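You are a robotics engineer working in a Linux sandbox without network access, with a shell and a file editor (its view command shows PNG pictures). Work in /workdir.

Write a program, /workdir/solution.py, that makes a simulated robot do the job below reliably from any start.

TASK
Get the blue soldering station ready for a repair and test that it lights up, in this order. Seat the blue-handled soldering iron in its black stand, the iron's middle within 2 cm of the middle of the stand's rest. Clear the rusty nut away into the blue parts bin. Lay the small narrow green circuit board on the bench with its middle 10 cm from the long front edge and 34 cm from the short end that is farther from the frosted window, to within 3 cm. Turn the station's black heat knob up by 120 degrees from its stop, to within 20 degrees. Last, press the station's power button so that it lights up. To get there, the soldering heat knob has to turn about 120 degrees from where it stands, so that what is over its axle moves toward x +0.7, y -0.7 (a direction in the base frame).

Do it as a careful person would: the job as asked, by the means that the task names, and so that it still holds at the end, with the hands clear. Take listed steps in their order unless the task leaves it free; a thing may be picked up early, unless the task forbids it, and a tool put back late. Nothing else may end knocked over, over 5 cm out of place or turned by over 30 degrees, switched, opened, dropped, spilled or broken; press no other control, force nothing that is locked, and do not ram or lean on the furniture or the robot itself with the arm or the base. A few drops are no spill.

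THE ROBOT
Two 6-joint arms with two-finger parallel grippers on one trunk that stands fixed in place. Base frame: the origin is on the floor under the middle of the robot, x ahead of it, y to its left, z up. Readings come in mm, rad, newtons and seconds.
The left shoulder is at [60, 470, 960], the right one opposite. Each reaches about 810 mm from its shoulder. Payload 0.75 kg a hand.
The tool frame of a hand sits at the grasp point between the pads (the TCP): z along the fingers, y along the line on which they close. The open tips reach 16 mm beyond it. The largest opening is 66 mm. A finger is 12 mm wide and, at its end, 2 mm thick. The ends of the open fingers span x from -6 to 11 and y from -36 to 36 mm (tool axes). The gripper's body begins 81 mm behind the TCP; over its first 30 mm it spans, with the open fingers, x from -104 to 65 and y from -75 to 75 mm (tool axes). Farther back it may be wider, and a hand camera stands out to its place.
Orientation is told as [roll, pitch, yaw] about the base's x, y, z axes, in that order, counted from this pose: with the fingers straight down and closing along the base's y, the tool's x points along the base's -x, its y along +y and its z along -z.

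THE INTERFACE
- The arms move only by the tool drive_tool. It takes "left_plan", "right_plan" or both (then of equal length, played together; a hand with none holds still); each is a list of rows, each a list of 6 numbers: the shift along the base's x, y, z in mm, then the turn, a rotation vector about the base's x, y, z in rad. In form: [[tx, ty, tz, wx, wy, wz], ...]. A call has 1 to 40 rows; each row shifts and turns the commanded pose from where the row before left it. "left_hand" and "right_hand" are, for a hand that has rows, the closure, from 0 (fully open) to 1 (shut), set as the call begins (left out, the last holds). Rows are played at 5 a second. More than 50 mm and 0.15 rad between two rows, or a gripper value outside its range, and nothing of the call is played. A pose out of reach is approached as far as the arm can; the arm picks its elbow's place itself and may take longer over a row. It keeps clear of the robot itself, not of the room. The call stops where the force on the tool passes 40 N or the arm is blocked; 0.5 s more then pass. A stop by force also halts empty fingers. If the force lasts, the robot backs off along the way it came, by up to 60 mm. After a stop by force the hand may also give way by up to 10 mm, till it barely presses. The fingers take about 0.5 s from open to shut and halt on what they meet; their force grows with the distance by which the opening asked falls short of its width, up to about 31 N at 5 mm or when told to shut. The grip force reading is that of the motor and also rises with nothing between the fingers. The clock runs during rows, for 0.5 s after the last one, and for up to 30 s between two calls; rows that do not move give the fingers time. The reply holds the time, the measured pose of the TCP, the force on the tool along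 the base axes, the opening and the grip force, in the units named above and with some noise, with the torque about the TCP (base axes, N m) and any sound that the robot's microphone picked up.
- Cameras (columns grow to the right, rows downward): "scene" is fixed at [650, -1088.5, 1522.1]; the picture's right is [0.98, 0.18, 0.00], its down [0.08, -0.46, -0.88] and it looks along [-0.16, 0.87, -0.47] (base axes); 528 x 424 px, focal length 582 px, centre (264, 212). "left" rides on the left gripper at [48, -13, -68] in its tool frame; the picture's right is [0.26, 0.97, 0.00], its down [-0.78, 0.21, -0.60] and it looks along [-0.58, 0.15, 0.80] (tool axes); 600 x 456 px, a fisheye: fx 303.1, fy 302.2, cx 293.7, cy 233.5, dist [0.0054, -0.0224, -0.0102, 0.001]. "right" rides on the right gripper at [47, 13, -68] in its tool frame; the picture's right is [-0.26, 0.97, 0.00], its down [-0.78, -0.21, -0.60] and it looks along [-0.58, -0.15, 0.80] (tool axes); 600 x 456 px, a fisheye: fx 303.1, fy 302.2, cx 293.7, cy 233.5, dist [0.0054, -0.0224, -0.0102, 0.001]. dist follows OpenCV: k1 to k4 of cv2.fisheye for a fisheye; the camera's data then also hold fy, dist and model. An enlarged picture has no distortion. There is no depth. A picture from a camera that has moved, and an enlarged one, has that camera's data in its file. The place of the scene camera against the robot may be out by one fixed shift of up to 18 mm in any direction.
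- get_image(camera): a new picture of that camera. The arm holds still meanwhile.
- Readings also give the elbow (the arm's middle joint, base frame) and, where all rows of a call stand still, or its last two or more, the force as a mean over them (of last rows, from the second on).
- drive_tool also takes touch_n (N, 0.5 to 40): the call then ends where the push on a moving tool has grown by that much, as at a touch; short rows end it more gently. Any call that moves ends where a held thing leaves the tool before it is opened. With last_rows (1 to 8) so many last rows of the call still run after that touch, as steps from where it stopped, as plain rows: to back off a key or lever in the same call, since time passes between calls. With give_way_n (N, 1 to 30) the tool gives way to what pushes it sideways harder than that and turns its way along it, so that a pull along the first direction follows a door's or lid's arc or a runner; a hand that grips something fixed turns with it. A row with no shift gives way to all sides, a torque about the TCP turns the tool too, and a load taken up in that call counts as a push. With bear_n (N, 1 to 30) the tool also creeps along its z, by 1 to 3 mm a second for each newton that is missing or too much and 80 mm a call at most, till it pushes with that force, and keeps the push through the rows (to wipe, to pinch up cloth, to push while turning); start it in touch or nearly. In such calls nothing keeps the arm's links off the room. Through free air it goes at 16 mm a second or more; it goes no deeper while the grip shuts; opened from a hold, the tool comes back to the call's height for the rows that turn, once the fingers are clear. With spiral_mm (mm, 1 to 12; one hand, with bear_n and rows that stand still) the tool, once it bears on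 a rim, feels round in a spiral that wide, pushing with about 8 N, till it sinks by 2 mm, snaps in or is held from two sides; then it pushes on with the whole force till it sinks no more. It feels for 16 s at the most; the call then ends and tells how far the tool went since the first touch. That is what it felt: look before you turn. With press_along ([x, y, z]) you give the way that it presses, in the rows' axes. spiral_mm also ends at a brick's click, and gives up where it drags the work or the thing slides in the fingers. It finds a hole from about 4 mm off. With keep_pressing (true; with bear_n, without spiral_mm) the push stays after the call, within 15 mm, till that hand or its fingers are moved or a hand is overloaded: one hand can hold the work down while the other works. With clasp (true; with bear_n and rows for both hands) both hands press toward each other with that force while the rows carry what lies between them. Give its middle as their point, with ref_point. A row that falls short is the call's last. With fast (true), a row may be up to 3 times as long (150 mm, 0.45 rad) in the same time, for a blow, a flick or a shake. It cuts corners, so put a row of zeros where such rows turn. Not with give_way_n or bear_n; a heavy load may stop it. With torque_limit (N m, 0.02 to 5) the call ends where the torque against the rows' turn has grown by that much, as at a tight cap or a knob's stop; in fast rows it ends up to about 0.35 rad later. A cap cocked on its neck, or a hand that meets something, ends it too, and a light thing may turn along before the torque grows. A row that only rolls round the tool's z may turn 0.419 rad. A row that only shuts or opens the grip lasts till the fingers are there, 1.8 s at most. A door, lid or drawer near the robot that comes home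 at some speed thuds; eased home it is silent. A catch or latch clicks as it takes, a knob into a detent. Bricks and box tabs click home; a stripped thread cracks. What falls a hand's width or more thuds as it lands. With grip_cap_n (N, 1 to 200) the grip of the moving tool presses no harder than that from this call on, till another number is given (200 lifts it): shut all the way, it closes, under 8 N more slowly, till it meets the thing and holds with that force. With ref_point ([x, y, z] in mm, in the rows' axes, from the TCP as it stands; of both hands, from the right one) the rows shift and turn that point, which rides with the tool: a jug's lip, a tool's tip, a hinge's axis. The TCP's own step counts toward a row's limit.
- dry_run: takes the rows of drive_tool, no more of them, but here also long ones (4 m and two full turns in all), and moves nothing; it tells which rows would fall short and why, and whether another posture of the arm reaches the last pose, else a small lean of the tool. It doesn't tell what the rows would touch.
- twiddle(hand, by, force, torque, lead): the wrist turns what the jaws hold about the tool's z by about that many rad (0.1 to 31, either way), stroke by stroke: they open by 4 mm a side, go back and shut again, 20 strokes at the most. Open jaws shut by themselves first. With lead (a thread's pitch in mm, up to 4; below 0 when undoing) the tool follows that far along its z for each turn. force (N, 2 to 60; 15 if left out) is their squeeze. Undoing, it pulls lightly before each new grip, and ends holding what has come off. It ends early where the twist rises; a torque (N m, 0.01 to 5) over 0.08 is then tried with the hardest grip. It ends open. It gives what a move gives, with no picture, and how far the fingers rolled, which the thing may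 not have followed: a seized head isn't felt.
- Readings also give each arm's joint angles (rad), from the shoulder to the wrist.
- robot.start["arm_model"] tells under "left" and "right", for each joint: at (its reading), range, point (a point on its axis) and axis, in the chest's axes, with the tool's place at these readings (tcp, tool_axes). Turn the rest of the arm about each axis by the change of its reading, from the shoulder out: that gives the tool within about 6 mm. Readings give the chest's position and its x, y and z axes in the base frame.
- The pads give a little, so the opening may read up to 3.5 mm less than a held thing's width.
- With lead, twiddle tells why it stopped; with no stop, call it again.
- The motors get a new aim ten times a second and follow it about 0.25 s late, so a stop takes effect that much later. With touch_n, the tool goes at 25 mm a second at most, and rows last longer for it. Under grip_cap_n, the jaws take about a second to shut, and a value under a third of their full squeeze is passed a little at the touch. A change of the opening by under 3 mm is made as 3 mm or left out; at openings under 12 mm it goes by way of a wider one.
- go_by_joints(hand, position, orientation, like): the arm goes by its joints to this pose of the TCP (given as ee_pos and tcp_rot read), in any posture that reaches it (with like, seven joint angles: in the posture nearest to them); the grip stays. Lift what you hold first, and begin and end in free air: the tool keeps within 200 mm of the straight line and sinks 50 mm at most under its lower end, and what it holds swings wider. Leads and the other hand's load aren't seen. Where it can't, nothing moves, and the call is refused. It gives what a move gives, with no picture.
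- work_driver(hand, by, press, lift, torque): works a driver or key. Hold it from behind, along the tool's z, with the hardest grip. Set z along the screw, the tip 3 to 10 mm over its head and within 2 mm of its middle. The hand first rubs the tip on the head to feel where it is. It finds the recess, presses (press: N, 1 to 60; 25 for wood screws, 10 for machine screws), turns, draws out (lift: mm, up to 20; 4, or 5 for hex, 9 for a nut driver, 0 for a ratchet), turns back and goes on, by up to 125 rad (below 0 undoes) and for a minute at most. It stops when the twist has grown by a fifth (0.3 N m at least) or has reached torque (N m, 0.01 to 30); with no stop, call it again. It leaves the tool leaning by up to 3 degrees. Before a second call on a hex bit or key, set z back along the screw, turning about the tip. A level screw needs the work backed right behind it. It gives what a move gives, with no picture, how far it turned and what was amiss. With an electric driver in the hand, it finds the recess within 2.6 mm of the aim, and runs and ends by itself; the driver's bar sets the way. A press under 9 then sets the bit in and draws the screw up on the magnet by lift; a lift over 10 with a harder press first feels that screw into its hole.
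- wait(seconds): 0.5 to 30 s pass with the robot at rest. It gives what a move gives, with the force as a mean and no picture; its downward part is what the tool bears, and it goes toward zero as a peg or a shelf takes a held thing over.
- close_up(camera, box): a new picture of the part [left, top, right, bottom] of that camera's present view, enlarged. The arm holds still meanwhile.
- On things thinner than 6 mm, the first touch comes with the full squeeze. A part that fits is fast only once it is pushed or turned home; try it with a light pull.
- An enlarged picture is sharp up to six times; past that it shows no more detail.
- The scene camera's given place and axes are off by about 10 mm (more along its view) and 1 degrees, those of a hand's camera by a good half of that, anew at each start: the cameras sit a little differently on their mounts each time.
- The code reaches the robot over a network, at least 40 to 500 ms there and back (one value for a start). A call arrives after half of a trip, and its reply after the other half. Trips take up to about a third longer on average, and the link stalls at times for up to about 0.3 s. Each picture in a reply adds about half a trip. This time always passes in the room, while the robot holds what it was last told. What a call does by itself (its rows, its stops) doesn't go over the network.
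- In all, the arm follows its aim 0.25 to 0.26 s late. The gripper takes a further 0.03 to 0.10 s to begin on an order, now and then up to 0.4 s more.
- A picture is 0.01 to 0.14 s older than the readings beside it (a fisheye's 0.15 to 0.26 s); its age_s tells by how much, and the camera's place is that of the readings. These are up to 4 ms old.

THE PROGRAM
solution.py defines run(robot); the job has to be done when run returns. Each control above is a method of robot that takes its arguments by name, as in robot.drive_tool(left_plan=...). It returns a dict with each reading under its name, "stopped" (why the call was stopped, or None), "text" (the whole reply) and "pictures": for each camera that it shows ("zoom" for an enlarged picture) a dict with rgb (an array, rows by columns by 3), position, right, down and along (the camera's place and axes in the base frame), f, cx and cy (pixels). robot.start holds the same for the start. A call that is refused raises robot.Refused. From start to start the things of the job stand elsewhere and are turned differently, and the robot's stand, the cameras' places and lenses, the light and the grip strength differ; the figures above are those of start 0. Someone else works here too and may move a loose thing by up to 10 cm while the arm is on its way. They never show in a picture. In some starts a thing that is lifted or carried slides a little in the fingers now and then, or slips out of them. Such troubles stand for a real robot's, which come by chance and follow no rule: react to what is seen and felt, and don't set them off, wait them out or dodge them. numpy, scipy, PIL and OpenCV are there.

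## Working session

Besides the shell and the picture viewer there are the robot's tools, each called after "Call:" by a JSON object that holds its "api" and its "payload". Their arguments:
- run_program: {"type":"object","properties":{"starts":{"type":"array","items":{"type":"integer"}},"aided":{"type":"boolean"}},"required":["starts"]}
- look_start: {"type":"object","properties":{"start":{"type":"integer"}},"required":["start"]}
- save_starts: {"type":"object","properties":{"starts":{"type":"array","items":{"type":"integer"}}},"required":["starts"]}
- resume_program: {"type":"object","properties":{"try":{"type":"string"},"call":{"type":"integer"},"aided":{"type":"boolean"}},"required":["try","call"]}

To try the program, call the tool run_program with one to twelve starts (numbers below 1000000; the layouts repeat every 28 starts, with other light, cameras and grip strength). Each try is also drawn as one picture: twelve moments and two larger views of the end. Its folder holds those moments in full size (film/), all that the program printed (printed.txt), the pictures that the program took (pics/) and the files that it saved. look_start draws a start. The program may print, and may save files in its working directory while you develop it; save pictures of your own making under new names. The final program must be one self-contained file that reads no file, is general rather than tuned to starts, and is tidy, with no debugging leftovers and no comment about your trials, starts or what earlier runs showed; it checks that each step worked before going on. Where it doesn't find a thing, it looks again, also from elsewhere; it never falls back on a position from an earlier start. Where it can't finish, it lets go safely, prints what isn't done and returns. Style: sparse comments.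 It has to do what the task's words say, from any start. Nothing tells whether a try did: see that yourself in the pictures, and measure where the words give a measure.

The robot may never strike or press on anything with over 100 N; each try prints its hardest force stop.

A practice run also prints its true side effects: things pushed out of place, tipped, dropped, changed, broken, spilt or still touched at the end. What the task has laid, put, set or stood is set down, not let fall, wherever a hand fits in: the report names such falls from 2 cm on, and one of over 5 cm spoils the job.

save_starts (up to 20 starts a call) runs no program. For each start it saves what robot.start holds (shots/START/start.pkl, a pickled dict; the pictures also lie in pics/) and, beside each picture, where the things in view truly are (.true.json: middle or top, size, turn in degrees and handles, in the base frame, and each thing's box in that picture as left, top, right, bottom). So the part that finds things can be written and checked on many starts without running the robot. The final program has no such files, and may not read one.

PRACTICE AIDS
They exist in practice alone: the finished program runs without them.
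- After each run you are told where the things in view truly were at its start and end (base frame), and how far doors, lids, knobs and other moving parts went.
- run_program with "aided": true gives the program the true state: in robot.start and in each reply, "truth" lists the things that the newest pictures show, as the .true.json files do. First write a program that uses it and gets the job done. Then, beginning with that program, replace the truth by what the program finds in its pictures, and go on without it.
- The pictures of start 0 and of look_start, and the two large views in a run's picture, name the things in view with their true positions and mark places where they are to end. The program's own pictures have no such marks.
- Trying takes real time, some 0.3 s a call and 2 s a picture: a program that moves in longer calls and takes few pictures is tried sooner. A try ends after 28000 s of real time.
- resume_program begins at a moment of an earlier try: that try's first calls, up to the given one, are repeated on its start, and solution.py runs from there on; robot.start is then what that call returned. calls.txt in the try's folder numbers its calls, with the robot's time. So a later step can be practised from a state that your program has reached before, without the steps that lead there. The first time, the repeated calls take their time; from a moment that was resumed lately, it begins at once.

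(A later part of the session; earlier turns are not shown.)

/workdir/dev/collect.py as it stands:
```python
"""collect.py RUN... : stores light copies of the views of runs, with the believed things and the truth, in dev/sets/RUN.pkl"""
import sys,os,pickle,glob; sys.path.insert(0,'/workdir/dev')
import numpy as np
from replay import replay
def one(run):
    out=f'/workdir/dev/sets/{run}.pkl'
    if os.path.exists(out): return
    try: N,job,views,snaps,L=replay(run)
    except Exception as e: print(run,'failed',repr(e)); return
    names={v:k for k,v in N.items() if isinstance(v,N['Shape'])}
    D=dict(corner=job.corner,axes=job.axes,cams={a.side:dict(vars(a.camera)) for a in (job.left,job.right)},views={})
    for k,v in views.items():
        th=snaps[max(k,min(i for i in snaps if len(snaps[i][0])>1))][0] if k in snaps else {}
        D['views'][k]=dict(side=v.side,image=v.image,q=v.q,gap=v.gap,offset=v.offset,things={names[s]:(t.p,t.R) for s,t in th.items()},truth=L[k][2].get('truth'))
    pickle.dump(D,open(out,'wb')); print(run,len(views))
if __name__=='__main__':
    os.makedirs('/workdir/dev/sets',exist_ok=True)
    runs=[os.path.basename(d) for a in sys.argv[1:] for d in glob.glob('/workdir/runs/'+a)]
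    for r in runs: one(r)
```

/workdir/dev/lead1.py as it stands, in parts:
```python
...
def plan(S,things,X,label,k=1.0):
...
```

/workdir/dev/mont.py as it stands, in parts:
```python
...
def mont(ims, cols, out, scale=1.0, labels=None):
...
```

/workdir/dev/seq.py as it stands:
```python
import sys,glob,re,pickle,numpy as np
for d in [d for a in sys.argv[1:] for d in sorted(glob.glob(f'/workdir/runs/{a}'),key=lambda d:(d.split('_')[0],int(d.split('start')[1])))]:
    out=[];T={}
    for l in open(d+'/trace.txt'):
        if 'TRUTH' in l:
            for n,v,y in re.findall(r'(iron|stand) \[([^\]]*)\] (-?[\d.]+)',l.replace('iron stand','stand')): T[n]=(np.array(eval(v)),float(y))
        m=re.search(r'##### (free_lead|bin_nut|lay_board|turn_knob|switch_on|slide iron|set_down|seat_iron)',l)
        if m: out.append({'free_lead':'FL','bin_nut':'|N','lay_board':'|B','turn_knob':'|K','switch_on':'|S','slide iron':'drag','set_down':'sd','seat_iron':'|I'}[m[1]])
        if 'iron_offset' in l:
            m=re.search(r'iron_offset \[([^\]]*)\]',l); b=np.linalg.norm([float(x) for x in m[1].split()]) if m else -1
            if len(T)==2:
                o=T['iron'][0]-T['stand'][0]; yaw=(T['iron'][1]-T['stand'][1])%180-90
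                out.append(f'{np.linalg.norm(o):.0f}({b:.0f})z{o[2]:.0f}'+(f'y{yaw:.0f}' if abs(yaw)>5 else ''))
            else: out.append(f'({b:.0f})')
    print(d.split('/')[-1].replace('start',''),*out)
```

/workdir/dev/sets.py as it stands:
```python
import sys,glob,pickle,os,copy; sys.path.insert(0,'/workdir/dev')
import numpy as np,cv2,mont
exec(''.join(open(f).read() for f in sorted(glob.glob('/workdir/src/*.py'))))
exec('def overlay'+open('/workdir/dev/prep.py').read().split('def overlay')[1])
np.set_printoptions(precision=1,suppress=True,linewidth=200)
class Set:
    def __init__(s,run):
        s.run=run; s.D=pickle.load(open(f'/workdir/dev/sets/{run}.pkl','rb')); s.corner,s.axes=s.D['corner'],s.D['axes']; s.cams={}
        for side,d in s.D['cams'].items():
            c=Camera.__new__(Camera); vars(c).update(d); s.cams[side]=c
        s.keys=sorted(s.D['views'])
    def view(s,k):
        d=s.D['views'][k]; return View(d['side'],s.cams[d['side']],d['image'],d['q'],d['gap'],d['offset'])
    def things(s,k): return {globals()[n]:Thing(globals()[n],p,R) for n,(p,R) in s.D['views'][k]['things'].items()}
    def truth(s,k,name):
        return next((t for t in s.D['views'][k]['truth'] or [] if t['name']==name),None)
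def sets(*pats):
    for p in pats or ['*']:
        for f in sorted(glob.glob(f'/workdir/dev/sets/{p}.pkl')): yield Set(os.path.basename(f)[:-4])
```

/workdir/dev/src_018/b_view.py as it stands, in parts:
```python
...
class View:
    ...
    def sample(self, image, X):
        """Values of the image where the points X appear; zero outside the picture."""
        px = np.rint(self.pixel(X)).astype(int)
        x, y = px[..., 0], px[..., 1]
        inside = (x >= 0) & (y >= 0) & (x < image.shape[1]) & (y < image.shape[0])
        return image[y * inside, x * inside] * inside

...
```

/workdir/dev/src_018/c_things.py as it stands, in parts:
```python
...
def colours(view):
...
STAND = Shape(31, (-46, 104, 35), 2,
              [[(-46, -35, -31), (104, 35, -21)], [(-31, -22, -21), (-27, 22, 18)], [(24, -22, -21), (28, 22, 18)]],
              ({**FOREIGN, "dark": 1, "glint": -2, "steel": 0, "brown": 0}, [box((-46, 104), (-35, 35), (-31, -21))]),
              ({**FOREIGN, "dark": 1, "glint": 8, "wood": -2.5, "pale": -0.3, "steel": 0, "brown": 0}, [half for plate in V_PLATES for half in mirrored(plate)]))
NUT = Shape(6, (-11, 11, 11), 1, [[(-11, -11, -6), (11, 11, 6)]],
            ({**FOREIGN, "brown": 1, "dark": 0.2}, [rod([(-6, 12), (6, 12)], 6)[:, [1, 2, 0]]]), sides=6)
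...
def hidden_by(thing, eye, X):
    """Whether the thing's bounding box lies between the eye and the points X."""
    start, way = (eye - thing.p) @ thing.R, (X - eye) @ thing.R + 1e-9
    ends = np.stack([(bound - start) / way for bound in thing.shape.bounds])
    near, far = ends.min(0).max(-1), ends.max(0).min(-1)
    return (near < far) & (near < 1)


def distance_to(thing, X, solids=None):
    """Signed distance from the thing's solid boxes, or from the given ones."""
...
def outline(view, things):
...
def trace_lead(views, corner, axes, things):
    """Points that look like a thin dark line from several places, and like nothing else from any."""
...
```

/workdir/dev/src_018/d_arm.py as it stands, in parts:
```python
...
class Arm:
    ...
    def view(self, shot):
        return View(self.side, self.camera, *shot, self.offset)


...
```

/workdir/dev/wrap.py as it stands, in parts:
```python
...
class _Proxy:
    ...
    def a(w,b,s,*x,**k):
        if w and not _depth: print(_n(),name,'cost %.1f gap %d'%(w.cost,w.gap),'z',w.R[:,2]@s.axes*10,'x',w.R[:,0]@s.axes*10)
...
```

Call:
{"api": "run_program", "payload": {"starts": [5,9,16,13,6,17,18,21,4,26,23,11], "aided": true}}

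```text
start 5: the program ran to its end; ended at 93 s after 42 calls; force stops 0; side effects: none; picture: runs/020_start5/film.png
truly, at the start (base frame, mm): soldering iron middle [533.0, -244.0, 911.0], turned -45.0 degrees; iron stand top [394.0, -109.0, 931.0], turned -55.0 degrees; rusty nut middle [449.0, 28.0, 906.0], turned -42.0 degrees; salvage bin middle [566.0, 113.0, 962.0], turned 135.0 degrees; green circuit board middle [317.0, -91.0, 903.0], turned 45.0 degrees; soldering heat knob middle [635.0, -108.0, 926.0], turned to 0.0 degrees (shut 0.0, open 240.0); soldering station power button middle [597.0, -62.0, 926.0], slid to -0.0 (shut 0.0, open 2.0)
truly, at the end (base frame, mm): soldering iron middle [386.0, -115.0, 936.0], turned -146.0 degrees; iron stand top [394.0, -109.0, 931.0], turned -55.0 degrees; rusty nut middle [449.0, 28.0, 906.0], turned -42.0 degrees; salvage bin middle [566.0, 113.0, 962.0], turned 135.0 degrees; green circuit board middle [317.0, -91.0, 903.0], turned 45.0 degrees; soldering heat knob middle [635.0, -108.0, 926.0], turned to 0.0 degrees (shut 0.0, open 240.0); soldering station power button middle [597.0, -62.0, 926.0], slid to -0.0 (shut 0.0, open 2.0); soldering iron lead middle [457.0, 22.0, 937.0]; soldering iron stand middle [419.0, -92.0, 924.0], turned -55.0 degrees; soldering station middle [675.0, -32.0, 947.0], turned -45.0 degrees
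truly, parts that move: soldering heat knob turns from 0 (shut) to 240 (open) degrees: 0 at the start, 0 to 0 on the way, 0 at the end; soldering station power button slides from 0 (shut) to 2 (open) mm: -0 at the start, -0 to -0 on the way, -0 at the end; left test bench drawer slides from 0 (shut) to 415 (open) mm: 0 at the start, 0 to 0 on the way, 0 at the end

start 9: the program ran to its end; ended at 92 s after 41 calls; force stops 0; side effects: none; picture: runs/020_start9/film.png
truly, at the start (base frame, mm): soldering iron middle [666.0, -244.0, 911.0], turned -45.0 degrees; iron stand top [388.0, -196.0, 931.0], turned -29.0 degrees; rusty nut middle [392.0, -62.0, 906.0], turned 122.0 degrees; salvage bin middle [566.0, 113.0, 962.0], turned 135.0 degrees; green circuit board middle [311.0, -35.0, 903.0], turned 45.0 degrees; soldering heat knob middle [635.0, -108.0, 926.0], turned to 0.0 degrees (shut 0.0, open 240.0); soldering station power button middle [597.0, -62.0, 926.0], slid to -0.0 (shut 0.0, open 2.0); soldering iron stand middle [403.0, -170.0, 924.0], turned -29.0 degrees
truly, at the end (base frame, mm): soldering iron middle [380.0, -209.0, 936.0], turned -121.0 degrees; iron stand top [387.0, -198.0, 931.0], turned -29.0 degrees; rusty nut middle [375.0, -31.0, 906.0], turned 96.0 degrees; salvage bin middle [566.0, 113.0, 962.0], turned 135.0 degrees; green circuit board middle [311.0, -35.0, 903.0], turned 45.0 degrees; soldering heat knob middle [635.0, -108.0, 926.0], turned to 0.0 degrees (shut 0.0, open 240.0); soldering station power button middle [597.0, -62.0, 926.0], slid to -0.0 (shut 0.0, open 2.0); soldering iron lead middle [417.0, -51.0, 925.0]; soldering iron stand middle [402.0, -172.0, 924.0], turned -29.0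 degrees; soldering station middle [675.0, -32.0, 947.0], turned -45.0 degrees
truly, parts that move: soldering heat knob turns from 0 (shut) to 240 (open) degrees: 0 at the start, 0 to 0 on the way, 0 at the end; soldering station power button slides from 0 (shut) to 2 (open) mm: -0 at the start, -0 to -0 on the way, -0 at the end

start 16: the program ran to its end; ended at 128 s after 55 calls; force stops 0; side effects: none; picture: runs/020_start16/film.png
truly, at the start (base frame, mm): soldering iron middle [530.0, -343.0, 911.0], turned -45.0 degrees; iron stand top [400.0, -141.0, 931.0], turned 139.0 degrees; rusty nut middle [457.0, -61.0, 906.0], turned 38.0 degrees; salvage bin middle [566.0, 113.0, 962.0], turned 135.0 degrees; green circuit board middle [383.0, -57.0, 903.0], turned 45.0 degrees; soldering heat knob middle [635.0, -109.0, 926.0], turned to 0.0 degrees (shut 0.0, open 240.0); soldering station power button middle [597.0, -62.0, 926.0], slid to -0.0 (shut 0.0, open 2.0); soldering iron stand middle [380.0, -164.0, 924.0], turned 139.0 degrees; soldering iron lead middle [445.0, -162.0, 904.0]
truly, at the end (base frame, mm): soldering iron middle [393.0, -151.0, 936.0], turned -129.0 degrees; iron stand top [397.0, -144.0, 931.0], turned 139.0 degrees; rusty nut middle [285.0, -72.0, 906.0], turned 38.0 degrees; salvage bin middle [566.0, 113.0, 962.0], turned 135.0 degrees; green circuit board middle [383.0, -57.0, 903.0], turned 45.0 degrees; soldering heat knob middle [635.0, -109.0, 926.0], turned to 0.0 degrees (shut 0.0, open 240.0); soldering station power button middle [597.0, -62.0, 926.0], slid to -0.0 (shut 0.0, open 2.0); soldering iron lead middle [453.0, -65.0, 925.0]; soldering iron stand middle [377.0, -167.0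, 924.0], turned 139.0 degrees; soldering station middle [675.0, -32.0, 947.0], turned -45.0 degrees
truly, parts that move: soldering heat knob turns from 0 (shut) to 240 (open) degrees: 0 at the start, 0 to 0 on the way, 0 at the end; soldering station power button slides from 0 (shut) to 2 (open) mm: -0 at the start, -0 to -0 on the way, -0 at the end

start 13: the program ran to its end; ended at 105 s after 45 calls; force stops 0; side effects: none; picture: runs/020_start13/film.png
truly, at the start (base frame, mm): soldering iron middle [585.0, -314.0, 911.0], turned -45.0 degrees; iron stand top [513.0, -73.0, 931.0], turned 11.0 degrees; rusty nut middle [299.0, -26.0, 906.0], turned 44.0 degrees; salvage bin middle [601.0, 148.0, 962.0], turned 135.0 degrees; green circuit board middle [407.0, 16.0, 903.0], turned 45.0 degrees; soldering heat knob middle [671.0, -73.0, 926.0], turned to 0.0 degrees (shut 0.0, open 240.0)
truly, at the end (base frame, mm): soldering iron middle [518.0, -84.0, 936.0], turned -77.0 degrees; iron stand top [515.0, -72.0, 931.0], turned 11.0 degrees; rusty nut middle [299.0, -26.0, 906.0], turned 44.0 degrees; salvage bin middle [601.0, 148.0, 962.0], turned 135.0 degrees; green circuit board middle [407.0, 16.0, 903.0], turned 45.0 degrees; soldering heat knob middle [671.0, -73.0, 926.0], turned to 0.0 degrees (shut 0.0, open 240.0); soldering station power button middle [632.0, -27.0, 926.0], slid to -0.0 (shut 0.0, open 2.0); soldering iron lead middle [495.0, -32.0, 921.0]; soldering iron stand middle [509.0, -42.0, 924.0], turned 11.0 degrees; soldering station middle [711.0, 4.0, 947.0], turned -45.0 degrees
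truly, parts that move: soldering heat knob turns from 0 (shut) to 240 (open) degrees: 0 at the start, 0 to 0 on the way, 0 at the end; soldering station power button slides from 0 (shut) to 2 (open) mm: -0 at the start, -0 to -0 on the way, -0 at the end; left test bench drawer slides from 0 (shut) to 415 (open) mm: 0 at the start, 0 to 0 on the way, 0 at the end

start 6: the program ran to its end; ended at 115 s after 56 calls; force stops 0; side effects: none; picture: runs/020_start6/film.png
truly, at the start (base frame, mm): soldering iron middle [663.0, -184.0, 911.0], turned -46.0 degrees; iron stand top [349.0, -146.0, 931.0], turned -46.0 degrees; rusty nut middle [354.0, -6.0, 906.0], turned -114.0 degrees; salvage bin middle [566.0, 113.0, 962.0], turned 135.0 degrees; green circuit board middle [442.0, -12.0, 903.0], turned 45.0 degrees; soldering heat knob middle [635.0, -109.0, 926.0], turned to 0.0 degrees (shut 0.0, open 240.0); soldering station power button middle [597.0, -62.0, 926.0], slid to -0.0 (shut 0.0, open 2.0); soldering iron stand middle [370.0, -125.0, 924.0], turned -46.0 degrees; soldering iron lead middle [553.0, -117.0, 908.0]
truly, at the end (base frame, mm): soldering iron middle [353.0, -152.0, 949.0], turned -123.0 degrees; iron stand top [349.0, -146.0, 931.0], turned -46.0 degrees; rusty nut middle [354.0, -6.0, 906.0], turned -114.0 degrees; salvage bin middle [562.0, 119.0, 963.0], turned 132.0 degrees; green circuit board middle [286.0, -70.0, 903.0], turned 45.0 degrees; soldering heat knob middle [635.0, -109.0, 926.0], turned to 0.0 degrees (shut 0.0, open 240.0); soldering station power button middle [597.0, -62.0, 926.0], slid to -0.0 (shut 0.0, open 2.0); soldering iron stand middle [371.0, -125.0, 924.0], turned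 -46.0 degrees; soldering iron lead middle [443.0, -87.0, 920.0]; soldering station middle [675.0, -32.0, 947.0], turned -45.0 degrees
truly, parts that move: soldering heat knob turns from 0 (shut) to 240 (open) degrees: 0 at the start, 0 to 0 on the way, 0 at the end; soldering station power button slides from 0 (shut) to 2 (open) mm: -0 at the start, -0 to -0 on the way, -0 at the end; left test bench drawer slides from 0 (shut) to 415 (open) mm: 0 at the start, 0 to 0 on the way, 0 at the end

start 17: the program ran to its end; ended at 153 s after 70 calls; force stops 0; side effects: none; picture: runs/020_start17/film.png
truly, at the start (base frame, mm): soldering iron middle [482.0, -383.0, 911.0], turned -44.0 degrees; iron stand top [490.0, -150.0, 931.0], turned 102.0 degrees; rusty nut middle [407.0, -13.0, 906.0], turned -51.0 degrees; salvage bin middle [566.0, 42.0, 962.0], turned 135.0 degrees; green circuit board middle [338.0, -132.0, 903.0], turned 45.0 degrees; soldering heat knob middle [635.0, -179.0, 926.0], turned to 0.0 degrees (shut 0.0, open 240.0); soldering station power button middle [597.0, -133.0, 926.0], slid to -0.0 (shut 0.0, open 2.0); soldering iron lead middle [407.0, -139.0, 904.0]; soldering iron stand middle [460.0, -156.0, 924.0], turned 102.0 degrees
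truly, at the end (base frame, mm): soldering iron middle [489.0, -177.0, 938.0], turned -5.0 degrees; iron stand top [476.0, -177.0, 931.0], turned 83.0 degrees; rusty nut middle [407.0, -13.0, 906.0], turned -51.0 degrees; salvage bin middle [566.0, 42.0, 962.0], turned 135.0 degrees; green circuit board middle [479.0, -264.0, 903.0], turned 44.0 degrees; soldering heat knob middle [635.0, -179.0, 926.0], turned to 0.0 degrees (shut 0.0, open 240.0); soldering station power button middle [597.0, -133.0, 926.0], slid to -0.0 (shut 0.0, open 2.0); soldering iron lead middle [397.0, -81.0, 907.0]; soldering iron stand middle [447.0, -173.0, 924.0], turned 83.0 degrees; soldering station middle [675.0, -103.0, 947.0], turned -45.0 degrees
truly, parts that move: soldering heat knob turns from 0 (shut) to 240 (open) degrees: 0 at the start, 0 to 0 on the way, 0 at the end; soldering station power button slides from 0 (shut) to 2 (open) mm: -0 at the start, -0 to -0 on the way, -0 at the end; left test bench drawer slides from 0 (shut) to 415 (open) mm: 0 at the start, 0 to 0 on the way, 0 at the end

start 18: the program ran to its end; ended at 108 s after 43 calls; force stops 0; side effects: none; picture: runs/020_start18/film.png
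truly, at the start (base frame, mm): soldering iron middle [642.0, -229.0, 911.0], turned -45.0 degrees; iron stand top [459.0, -15.0, 931.0], turned -42.0 degrees; rusty nut middle [434.0, 105.0, 906.0], turned -65.0 degrees; salvage bin middle [636.0, 184.0, 962.0], turned 135.0 degrees; green circuit board middle [348.0, 4.0, 903.0], turned 45.0 degrees; soldering heat knob middle [706.0, -38.0, 926.0], turned to 0.0 degrees (shut 0.0, open 240.0); soldering station power button middle [668.0, 9.0, 926.0], slid to -0.0 (shut 0.0, open 2.0)
truly, at the end (base frame, mm): soldering iron middle [450.0, -22.0, 937.0], turned -134.0 degrees; iron stand top [459.0, -15.0, 931.0], turned -42.0 degrees; rusty nut middle [434.0, 105.0, 906.0], turned -65.0 degrees; salvage bin middle [636.0, 184.0, 962.0], turned 135.0 degrees; green circuit board middle [348.0, 4.0, 903.0], turned 45.0 degrees; soldering heat knob middle [706.0, -38.0, 926.0], turned to 0.0 degrees (shut 0.0, open 240.0); soldering station power button middle [668.0, 9.0, 926.0], slid to -0.0 (shut 0.0, open 2.0); soldering iron stand middle [479.0, 8.0, 924.0], turned -42.0 degrees; soldering iron lead middle [535.0, 13.0, 942.0]; soldering station middle [746.0, 39.0, 947.0], turned -45.0 degrees
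truly, parts that move: soldering heat knob turns from 0 (shut) to 240 (open) degrees: 0 at the start, 0 to 0 on the way, 0 at the end; soldering station power button slides from 0 (shut) to 2 (open) mm: -0 at the start, -0 to -0 on the way, -0 at the end; left test bench drawer slides from 0 (shut) to 415 (open) mm: 0 at the start, 0 to 0 on the way, 0 at the end

start 21: the program ran to its end; ended at 139 s after 54 calls; force stops 0; side effects: none; picture: runs/020_start21/film.png
truly, at the start (base frame, mm): soldering iron middle [693.0, -233.0, 911.0], turned -45.0 degrees; iron stand top [480.0, -96.0, 931.0], turned 112.0 degrees; rusty nut middle [379.0, -4.0, 906.0], turned 140.0 degrees; salvage bin middle [566.0, 113.0, 962.0], turned 135.0 degrees; green circuit board middle [326.0, -97.0, 903.0], turned 45.0 degrees; soldering heat knob middle [635.0, -109.0, 926.0], turned to 0.0 degrees (shut 0.0, open 240.0); soldering station power button middle [597.0, -62.0, 926.0], slid to -0.0 (shut 0.0, open 2.0); soldering iron stand middle [453.0, -108.0, 924.0], turned 112.0 degrees; soldering iron lead middle [506.0, -94.0, 911.0]
truly, at the end (base frame, mm): soldering iron middle [495.0, -72.0, 936.0], turned 35.0 degrees; iron stand top [484.0, -79.0, 931.0], turned 125.0 degrees; rusty nut middle [379.0, -4.0, 906.0], turned 140.0 degrees; salvage bin middle [566.0, 113.0, 962.0], turned 135.0 degrees; green circuit board middle [326.0, -97.0, 903.0], turned 45.0 degrees; soldering heat knob middle [635.0, -109.0, 926.0], turned to 0.0 degrees (shut 0.0, open 240.0); soldering station power button middle [597.0, -62.0, 926.0], slid to -0.0 (shut 0.0, open 2.0); soldering iron stand middle [460.0, -96.0, 924.0], turned 125.0 degrees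; soldering iron lead middle [478.0, -95.0, 917.0]; soldering station middle [675.0, -32.0, 947.0], turned -45.0 degrees
truly, parts that move: soldering heat knob turns from 0 (shut) to 240 (open) degrees: 0 at the start, 0 to 0 on the way, 0 at the end; soldering station power button slides from 0 (shut) to 2 (open) mm: -0 at the start, -0 to -0 on the way, -0 at the end; left test bench drawer slides from 0 (shut) to 415 (open) mm: 0 at the start, 0 to 0 on the way, 0 at the end

start 4: the program ran to its end; ended at 87 s after 42 calls; force stops 0; side effects: none; picture: runs/020_start4/film.png
truly, at the start (base frame, mm): soldering iron middle [620.0, -302.0, 911.0], turned -44.0 degrees; iron stand top [436.0, -192.0, 931.0], turned -31.0 degrees; rusty nut middle [396.0, -40.0, 906.0], turned -173.0 degrees; salvage bin middle [566.0, 113.0, 962.0], turned 135.0 degrees; green circuit board middle [339.0, -93.0, 903.0], turned 45.0 degrees; soldering heat knob middle [635.0, -109.0, 926.0], turned to 0.0 degrees (shut 0.0, open 240.0); soldering station power button middle [597.0, -62.0, 926.0], slid to -0.0 (shut 0.0, open 2.0); soldering iron stand middle [452.0, -166.0, 924.0], turned -31.0 degrees; soldering iron lead middle [459.0, -88.0, 917.0]
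truly, at the end (base frame, mm): soldering iron middle [432.0, -201.0, 936.0], turned -120.0 degrees; iron stand top [437.0, -192.0, 931.0], turned -31.0 degrees; rusty nut middle [411.0, -62.0, 906.0], turned -138.0 degrees; salvage bin middle [566.0, 113.0, 962.0], turned 135.0 degrees; green circuit board middle [356.0, -116.0, 903.0], turned -21.0 degrees; soldering heat knob middle [635.0, -109.0, 926.0], turned to 0.0 degrees (shut 0.0, open 240.0); soldering station power button middle [597.0, -62.0, 926.0], slid to -0.0 (shut 0.0, open 2.0); soldering iron lead middle [437.0, -58.0, 914.0]; soldering iron stand middle [452.0, -166.0, 924.0], turned -31.0 degrees; soldering station middle [675.0, -32.0, 947.0], turned -45.0 degrees
truly, parts that move: soldering heat knob turns from 0 (shut) to 240 (open) degrees: 0 at the start, 0 to 0 on the way, 0 at the end; soldering station power button slides from 0 (shut) to 2 (open) mm: -0 at the start, -0 to -0 on the way, -0 at the end; left test bench drawer slides from 0 (shut) to 415 (open) mm: 0 at the start, 0 to 0 on the way, 0 at the end

start 26: the program ran to its end; ended at 99 s after 42 calls; force stops 0; side effects: none; picture: runs/020_start26/film.png
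truly, at the start (base frame, mm): soldering iron middle [572.0, -284.0, 911.0], turned -43.0 degrees; iron stand top [449.0, -166.0, 931.0], turned -45.0 degrees; rusty nut middle [457.0, -40.0, 906.0], turned -91.0 degrees; salvage bin middle [572.0, 73.0, 962.0], turned -41.0 degrees; green circuit board middle [399.0, -101.0, 903.0], turned 45.0 degrees; soldering heat knob middle [671.0, -144.0, 926.0], turned to 0.0 degrees (shut 0.0, open 240.0); soldering station power button middle [632.0, -98.0, 926.0], slid to -0.0 (shut 0.0, open 2.0); soldering iron stand middle [470.0, -145.0, 924.0], turned -45.0 degrees; soldering iron lead middle [506.0, -77.0, 955.0]
truly, at the end (base frame, mm): soldering iron middle [443.0, -173.0, 936.0], turned -134.0 degrees; iron stand top [449.0, -166.0, 931.0], turned -45.0 degrees; rusty nut middle [457.0, -40.0, 906.0], turned -91.0 degrees; salvage bin middle [572.0, 73.0, 962.0], turned -41.0 degrees; green circuit board middle [399.0, -101.0, 903.0], turned 45.0 degrees; soldering heat knob middle [671.0, -144.0, 926.0], turned to 0.0 degrees (shut 0.0, open 240.0); soldering station power button middle [632.0, -98.0, 926.0], slid to -0.0 (shut 0.0, open 2.0); soldering iron stand middle [470.0, -145.0, 924.0], turned -45.0 degrees; soldering iron lead middle [593.0, 21.0, 977.0]; soldering station middle [711.0, -67.0, 947.0], turned -45.0 degrees
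truly, parts that move: soldering heat knob turns from 0 (shut) to 240 (open) degrees: 0 at the start, 0 to 0 on the way, 0 at the end; soldering station power button slides from 0 (shut) to 2 (open) mm: -0 at the start, -0 to -0 on the way, -0 at the end

start 23: the program ran to its end; ended at 95 s after 42 calls; force stops 0; side effects: none; picture: runs/020_start23/film.png
truly, at the start (base frame, mm): soldering iron middle [524.0, -340.0, 911.0], turned -45.0 degrees; iron stand top [378.0, -207.0, 931.0], turned 60.0 degrees; rusty nut middle [374.0, -80.0, 906.0], turned -136.0 degrees; salvage bin middle [495.0, 102.0, 962.0], turned 136.0 degrees; green circuit board middle [418.0, -86.0, 903.0], turned 45.0 degrees; soldering heat knob middle [600.0, -144.0, 926.0], turned to 0.0 degrees (shut 0.0, open 240.0); soldering station power button middle [562.0, -98.0, 926.0], slid to -0.0 (shut 0.0, open 2.0); soldering iron stand middle [352.0, -192.0, 924.0], turned 60.0 degrees; soldering iron lead middle [461.0, -139.0, 907.0]
truly, at the end (base frame, mm): soldering iron middle [375.0, -207.0, 948.0], turned -37.0 degrees; iron stand top [379.0, -206.0, 931.0], turned 60.0 degrees; rusty nut middle [374.0, -80.0, 906.0], turned -136.0 degrees; salvage bin middle [495.0, 102.0, 962.0], turned 136.0 degrees; green circuit board middle [414.0, -82.0, 903.0], turned 54.0 degrees; soldering heat knob middle [600.0, -144.0, 926.0], turned to 0.0 degrees (shut 0.0, open 240.0); soldering station power button middle [562.0, -98.0, 926.0], slid to -0.0 (shut 0.0, open 2.0); soldering iron lead middle [383.0, -88.0, 907.0]; soldering iron stand middle [353.0, -191.0, 924.0], turned 60.0 degrees; soldering station middle [640.0, -67.0, 947.0],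 turned -45.0 degrees
truly, parts that move: soldering heat knob turns from 0 (shut) to 240 (open) degrees: 0 at the start, 0 to 0 on the way, 0 at the end; soldering station power button slides from 0 (shut) to 2 (open) mm: -0 at the start, -0 to -0 on the way, -0 at the end

start 11: the program ran to its end; ended at 118 s after 55 calls; force stops 1, the hardest at 40 N; side effects: none; picture: runs/020_start11/film.png
truly, at the start (base frame, mm): soldering iron middle [589.0, -178.0, 911.0], turned -45.0 degrees; iron stand top [507.0, -32.0, 931.0], turned 132.0 degrees; rusty nut middle [392.0, 37.0, 906.0], turned -133.0 degrees; salvage bin middle [592.0, 175.0, 962.0], turned 136.0 degrees; green circuit board middle [346.0, -73.0, 903.0], turned 45.0 degrees; soldering heat knob middle [671.0, -73.0, 926.0], turned to 0.0 degrees (shut 0.0, open 240.0); soldering station power button middle [632.0, -27.0, 926.0], slid to -0.0 (shut 0.0, open 2.0)
truly, at the end (base frame, mm): soldering iron middle [480.0, -64.0, 946.0], turned -130.0 degrees; iron stand top [480.0, -54.0, 931.0], turned 124.0 degrees; rusty nut middle [392.0, 37.0, 906.0], turned -133.0 degrees; salvage bin middle [592.0, 175.0, 963.0], turned 137.0 degrees; green circuit board middle [346.0, -73.0, 903.0], turned 45.0 degrees; soldering heat knob middle [671.0, -73.0, 926.0], turned to 0.0 degrees (shut 0.0, open 240.0); soldering station power button middle [632.0, -27.0, 926.0], slid to -0.0 (shut 0.0, open 2.0); soldering iron stand middle [455.0, -70.0, 924.0], turned 124.0 degrees; soldering iron lead middle [510.0, 30.0, 931.0]; soldering station middle [711.0, 4.0, 947.0], turned -45.0 degrees
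truly, parts that move: soldering heat knob turns from 0 (shut) to 240 (open) degrees: 0 at the start, 0 to 0 on the way, 0 at the end; soldering station power button slides from 0 (shut) to 2 (open) mm: -0 at the start, -0 to -0 on the way, -0 at the end; left test bench drawer slides from 0 (shut) to 415 (open) mm: 0 at the start, 0 to 0 on the way, 0 at the end
```

```bash
cd /workdir; python3 dev/seq.py '020*'; timeout 560 python3 dev/collect.py '020*' 2>&1 | tr '\n' ' '
```

```text
020_4 |I 11(11)z5
020_5 |I 11(10)z5
020_6 sd |I 19(17)z18y13
020_9 |I 14(12)z5
020_11 |I 18(17)z15y16
020_13 |I 13(13)z5
020_16 sd |I 9(10)z5
020_17 sd |I 15(13)z7
020_18 |I 13(15)z6
020_21 |I 14(12)z5
020_23 |I 17(16)z17y-7
020_26 |I 10(9)z5
020_start9 15 020_start11 17 020_start23 failed NameError("name '_Done' is not defined") 020_start17 22 020_start5 15 020_start4 15 020_start21 17 020_start18 15 020_start26 15 020_start6 failed NameError("name '_Done' is not defined") 020_start16 18 020_start13 15 
```

```bash
cd /workdir; sed -i "s/code+='\\\\n_n=_say=lambda \*a:0\\\\n/code+='\\\\n_Done=KeyError\\\\n_n=_say=lambda *a:0\\\\n/" dev/replay.py; grep -c _Done dev/replay.py; python3 dev/collect.py 020_start6 020_start23; cat > dev/lead2.py <<'E'
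exec(open('/workdir/dev/lead1.py').read().split("if __name__")[0])
if os.path.exists('/workdir/dev/lead_new.py') and not os.environ.get('OLD'): exec(open('/workdir/dev/lead_new.py').read())
ims=[]
for i in sys.argv[1:]:
    S=Set(f'020_start{i}'); ks=S.keys[-6:]; V=[S.view(k) for k in ks]; T=S.things(ks[-1]); t=time.time()
    X=trace_lead(V,S.corner,S.axes,list(T.values())); print(i,ks,len(X),round(time.time()-t,1))
    ims+=[V[2].image[...,::-1],plan(S,T,X,i)]
mont.mont(ims,6 if len(ims)>12 else 4,'/workdir/dev/a.png',0.55 if len(ims)>12 else .72)
E
python3 dev/lead2.py 4 5 6 9 11 13 16 17 18 21 23 26
```

```text
1
020_start6 18
020_start23 15
4 [32, 34, 36, 38, 40, 42] 864 2.0
5 [32, 34, 36, 38, 40, 42] 1434 1.9
6 [46, 48, 50, 52, 54, 56] 863 2.0
9 [31, 33, 35, 37, 39, 41] 1156 2.0
11 [45, 47, 49, 51, 53, 55] 492 1.8
13 [35, 37, 39, 41, 43, 45] 1239 2.0
16 [45, 47, 49, 51, 53, 55] 867 1.9
17 [60, 62, 64, 66, 68, 70] 812 1.8
18 [33, 35, 37, 39, 41, 43] 551 2.0
21 [44, 46, 48, 50, 52, 54] 1158 2.1
23 [32, 34, 36, 38, 40, 42] 1135 2.0
26 [32, 34, 36, 38, 40, 42] 220 2.0
```

View /workdir/dev/a.png

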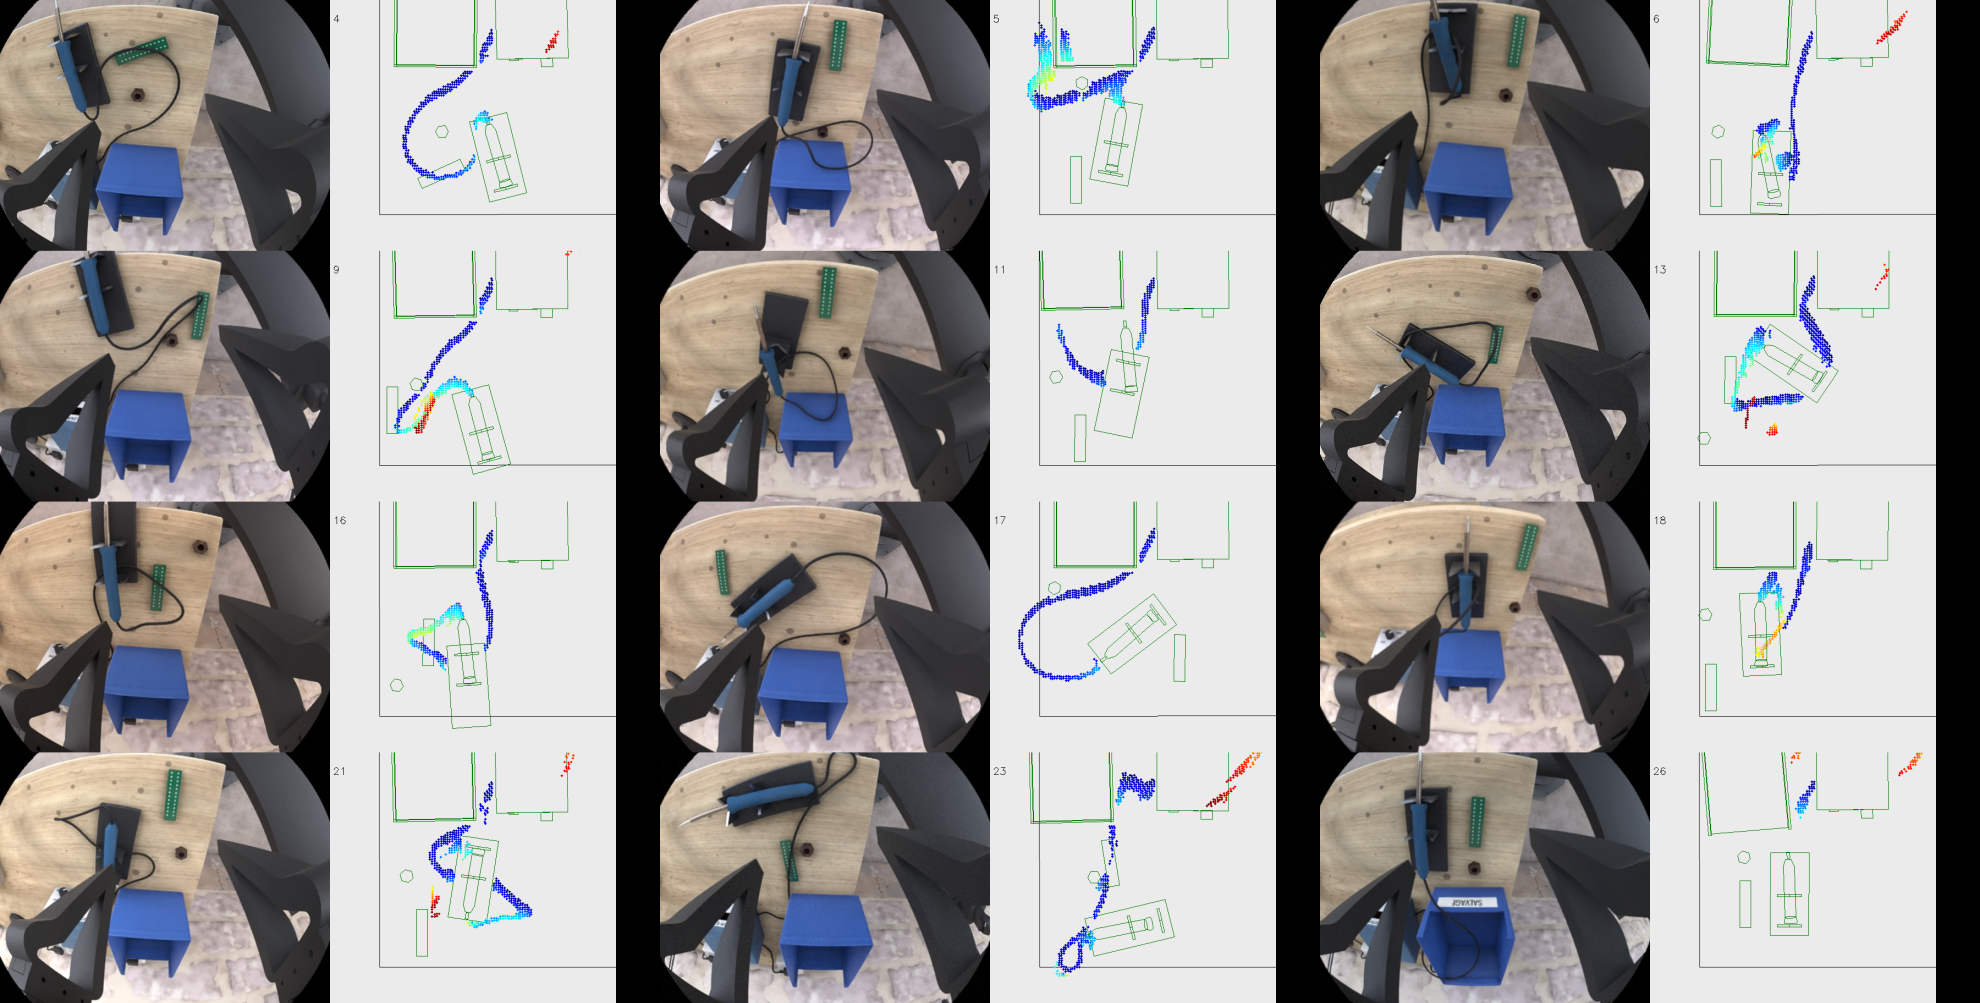

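```bash
cd /workdir; cat > dev/lead_new.py <<'E'
def lead_marks(view, things):
    """For each pixel, the angle to the nearest thin dark line, and that to anything dark or hidden."""
    bright = np.where(view.seen, view.light + np.maximum(view.blue, 0), -3).astype(np.float32)
    around = cv2.morphologyEx(bright, cv2.MORPH_CLOSE, cv2.getStructuringElement(cv2.MORPH_ELLIPSE, (21, 21)))
    thin = (bright < around - 0.4) & (bright < -0.45) & view.seen & ~view.colours["green"] & ~view.colours["brown"]
    thin &= ~outline(view, [thing for thing in things if thing.shape in (STAND, NUT)])
    return [cv2.distanceTransform((~mask).astype(np.uint8), cv2.DIST_L2, 3) / view.camera.f[0] for mask in (thin, thin | (bright < -0.7))]


def trace_lead(views, corner, axes, things):
    """Points that look like a thin dark line from several places, and like nothing else from any."""
    grid = np.stack(np.meshgrid(np.arange(-60, 420, 4.0), np.arange(-80, 420, 4.0), np.arange(2, 165, 4.0)), -1)
    X = (corner + grid.reshape(-1, 3) @ axes.T).astype(np.float32)
    marks = [lead_marks(view, things) for view in views]
    for view, (_, blocked) in zip(views, marks):
        X = X[view.sample(blocked * view.wood, X) * np.linalg.norm(X - view.p, axis=1) < 3.5]
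    X = X[np.min([distance_to(thing, X) for thing in things], 0) > 2]
    votes, sight = np.zeros(len(X)), np.zeros(X.shape)
    for view, (thin, blocked) in zip(views, marks):
        shown = ~np.any([hidden_by(thing, view.p, X) for thing in things], 0)
        reach = np.linalg.norm(X - view.p, axis=1)
        hit = view.sample(1 - thin, X) > 1 - 1.5 / reach
        votes += hit - 100.0 * (shown & (view.sample(blocked, X) * reach > 3.5))
        sight += hit[:, None] * (X - view.p) / reach[:, None]
    X = X[(votes >= 2) & (np.linalg.norm(sight, axis=1) < 0.985 * votes)]
    if not len(X):
        return X
    _, label = connected_components(cKDTree(X).sparse_distance_matrix(cKDTree(X), 11), directed=False)
    long = [k for k in np.unique(label) if np.linalg.norm(np.ptp(X[label == k], axis=0)) > 30]
    return X[np.isin(label, long)]
E
cat > dev/lead3.py <<'E'
exec(open('/workdir/dev/lead1.py').read().split("if __name__")[0]); exec(open('/workdir/dev/lead_new.py').read())
ims=[]
for i in sys.argv[1:]:
    S=Set(f'020_start{i}'); ks=S.keys[-6:]; V=[S.view(k) for k in ks]; T=S.things(ks[-1])
    for v in V:
        a,b=lead_marks(v,list(T.values())); im=v.image[...,::-1].copy(); im[b==0]=(im[b==0]*.5+[0,70,0]).astype(np.uint8); im[a==0]=(0,0,255); ims.append(im)
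mont.mont(ims,4 if len(ims)>6 else 3,'/workdir/dev/a.png',.7)
E
python3 dev/lead3.py 5 26
```

```text
(no output)
```

```bash
cd /workdir; wc -l src/*.py dev/*.py; cat dev/build.sh
```

```text
   100 src/a_kin.py
   222 src/b_view.py
   305 src/c_things.py
   152 src/d_arm.py
   287 src/e_cell.py
   576 src/f_job.py
    78 dev/base.py
    19 dev/collect.py
    28 dev/cov.py
     8 dev/data.py
    13 dev/dir1.py
    19 dev/dir2.py
    27 dev/dir3.py
     6 dev/ed.py
    25 dev/ex1.py
    27 dev/ex2.py
    41 dev/ex3.py
    48 dev/ex4.py
    19 dev/exp_press.py
    19 dev/exp_seat.py
    35 dev/lag2.py
    14 dev/lag3.py
    23 dev/lag4.py
    37 dev/lagfit.py
    20 dev/lagtrace.py
    23 dev/lead1.py
     8 dev/lead2.py
     7 dev/lead3.py
    30 dev/lead_new.py
    72 dev/loc0.py
    15 dev/mont.py
    11 dev/ov.py
    35 dev/p1.py
    14 dev/p2.py
     7 dev/p3.py
     5 dev/p4.py
     9 dev/pan.py
    27 dev/pan2.py
    21 dev/pan3.py
     8 dev/pan4.py
    11 dev/pics.py
    23 dev/plan.py
    52 dev/prep.py
    58 dev/replay.py
    15 dev/seatsum.py
    15 dev/seq.py
    19 dev/sets.py
    32 dev/survey_eval.py
    18 dev/sv.py
    11 dev/swept.py
    18 dev/t1.py
    15 dev/t10.py
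    20 dev/t11.py
    21 dev/t12.py
    17 dev/t13.py
    11 dev/t14.py
    18 dev/t15.py
    10 dev/t16.py
     9 dev/t17.py
    12 dev/t18.py
    18 dev/t19.py
    10 dev/t2.py
    16 dev/t3.py
    18 dev/t4.py
    14 dev/t5.py
    24 dev/t6.py
    12 dev/t7.py
    42 dev/t8.py
    13 dev/t9.py
    12 dev/truth.py
    63 dev/wrap.py
  3087 total
#!/bin/bash
# build.sh [final]: the practice build sends its chatter to trace.txt
cd /workdir
if [ "$1" = final ]; then cat src/*.py > solution.py; else
{ cat src/*.py; sed 's/\bprint(/_say(/g' dev/wrap.py; cat <<'PY'
def _say(*a):
    with open('trace.txt','a') as f: print(*a,file=f)
PY
} > solution.py; fi
python3 -c "exec(open('solution.py').read())"
```

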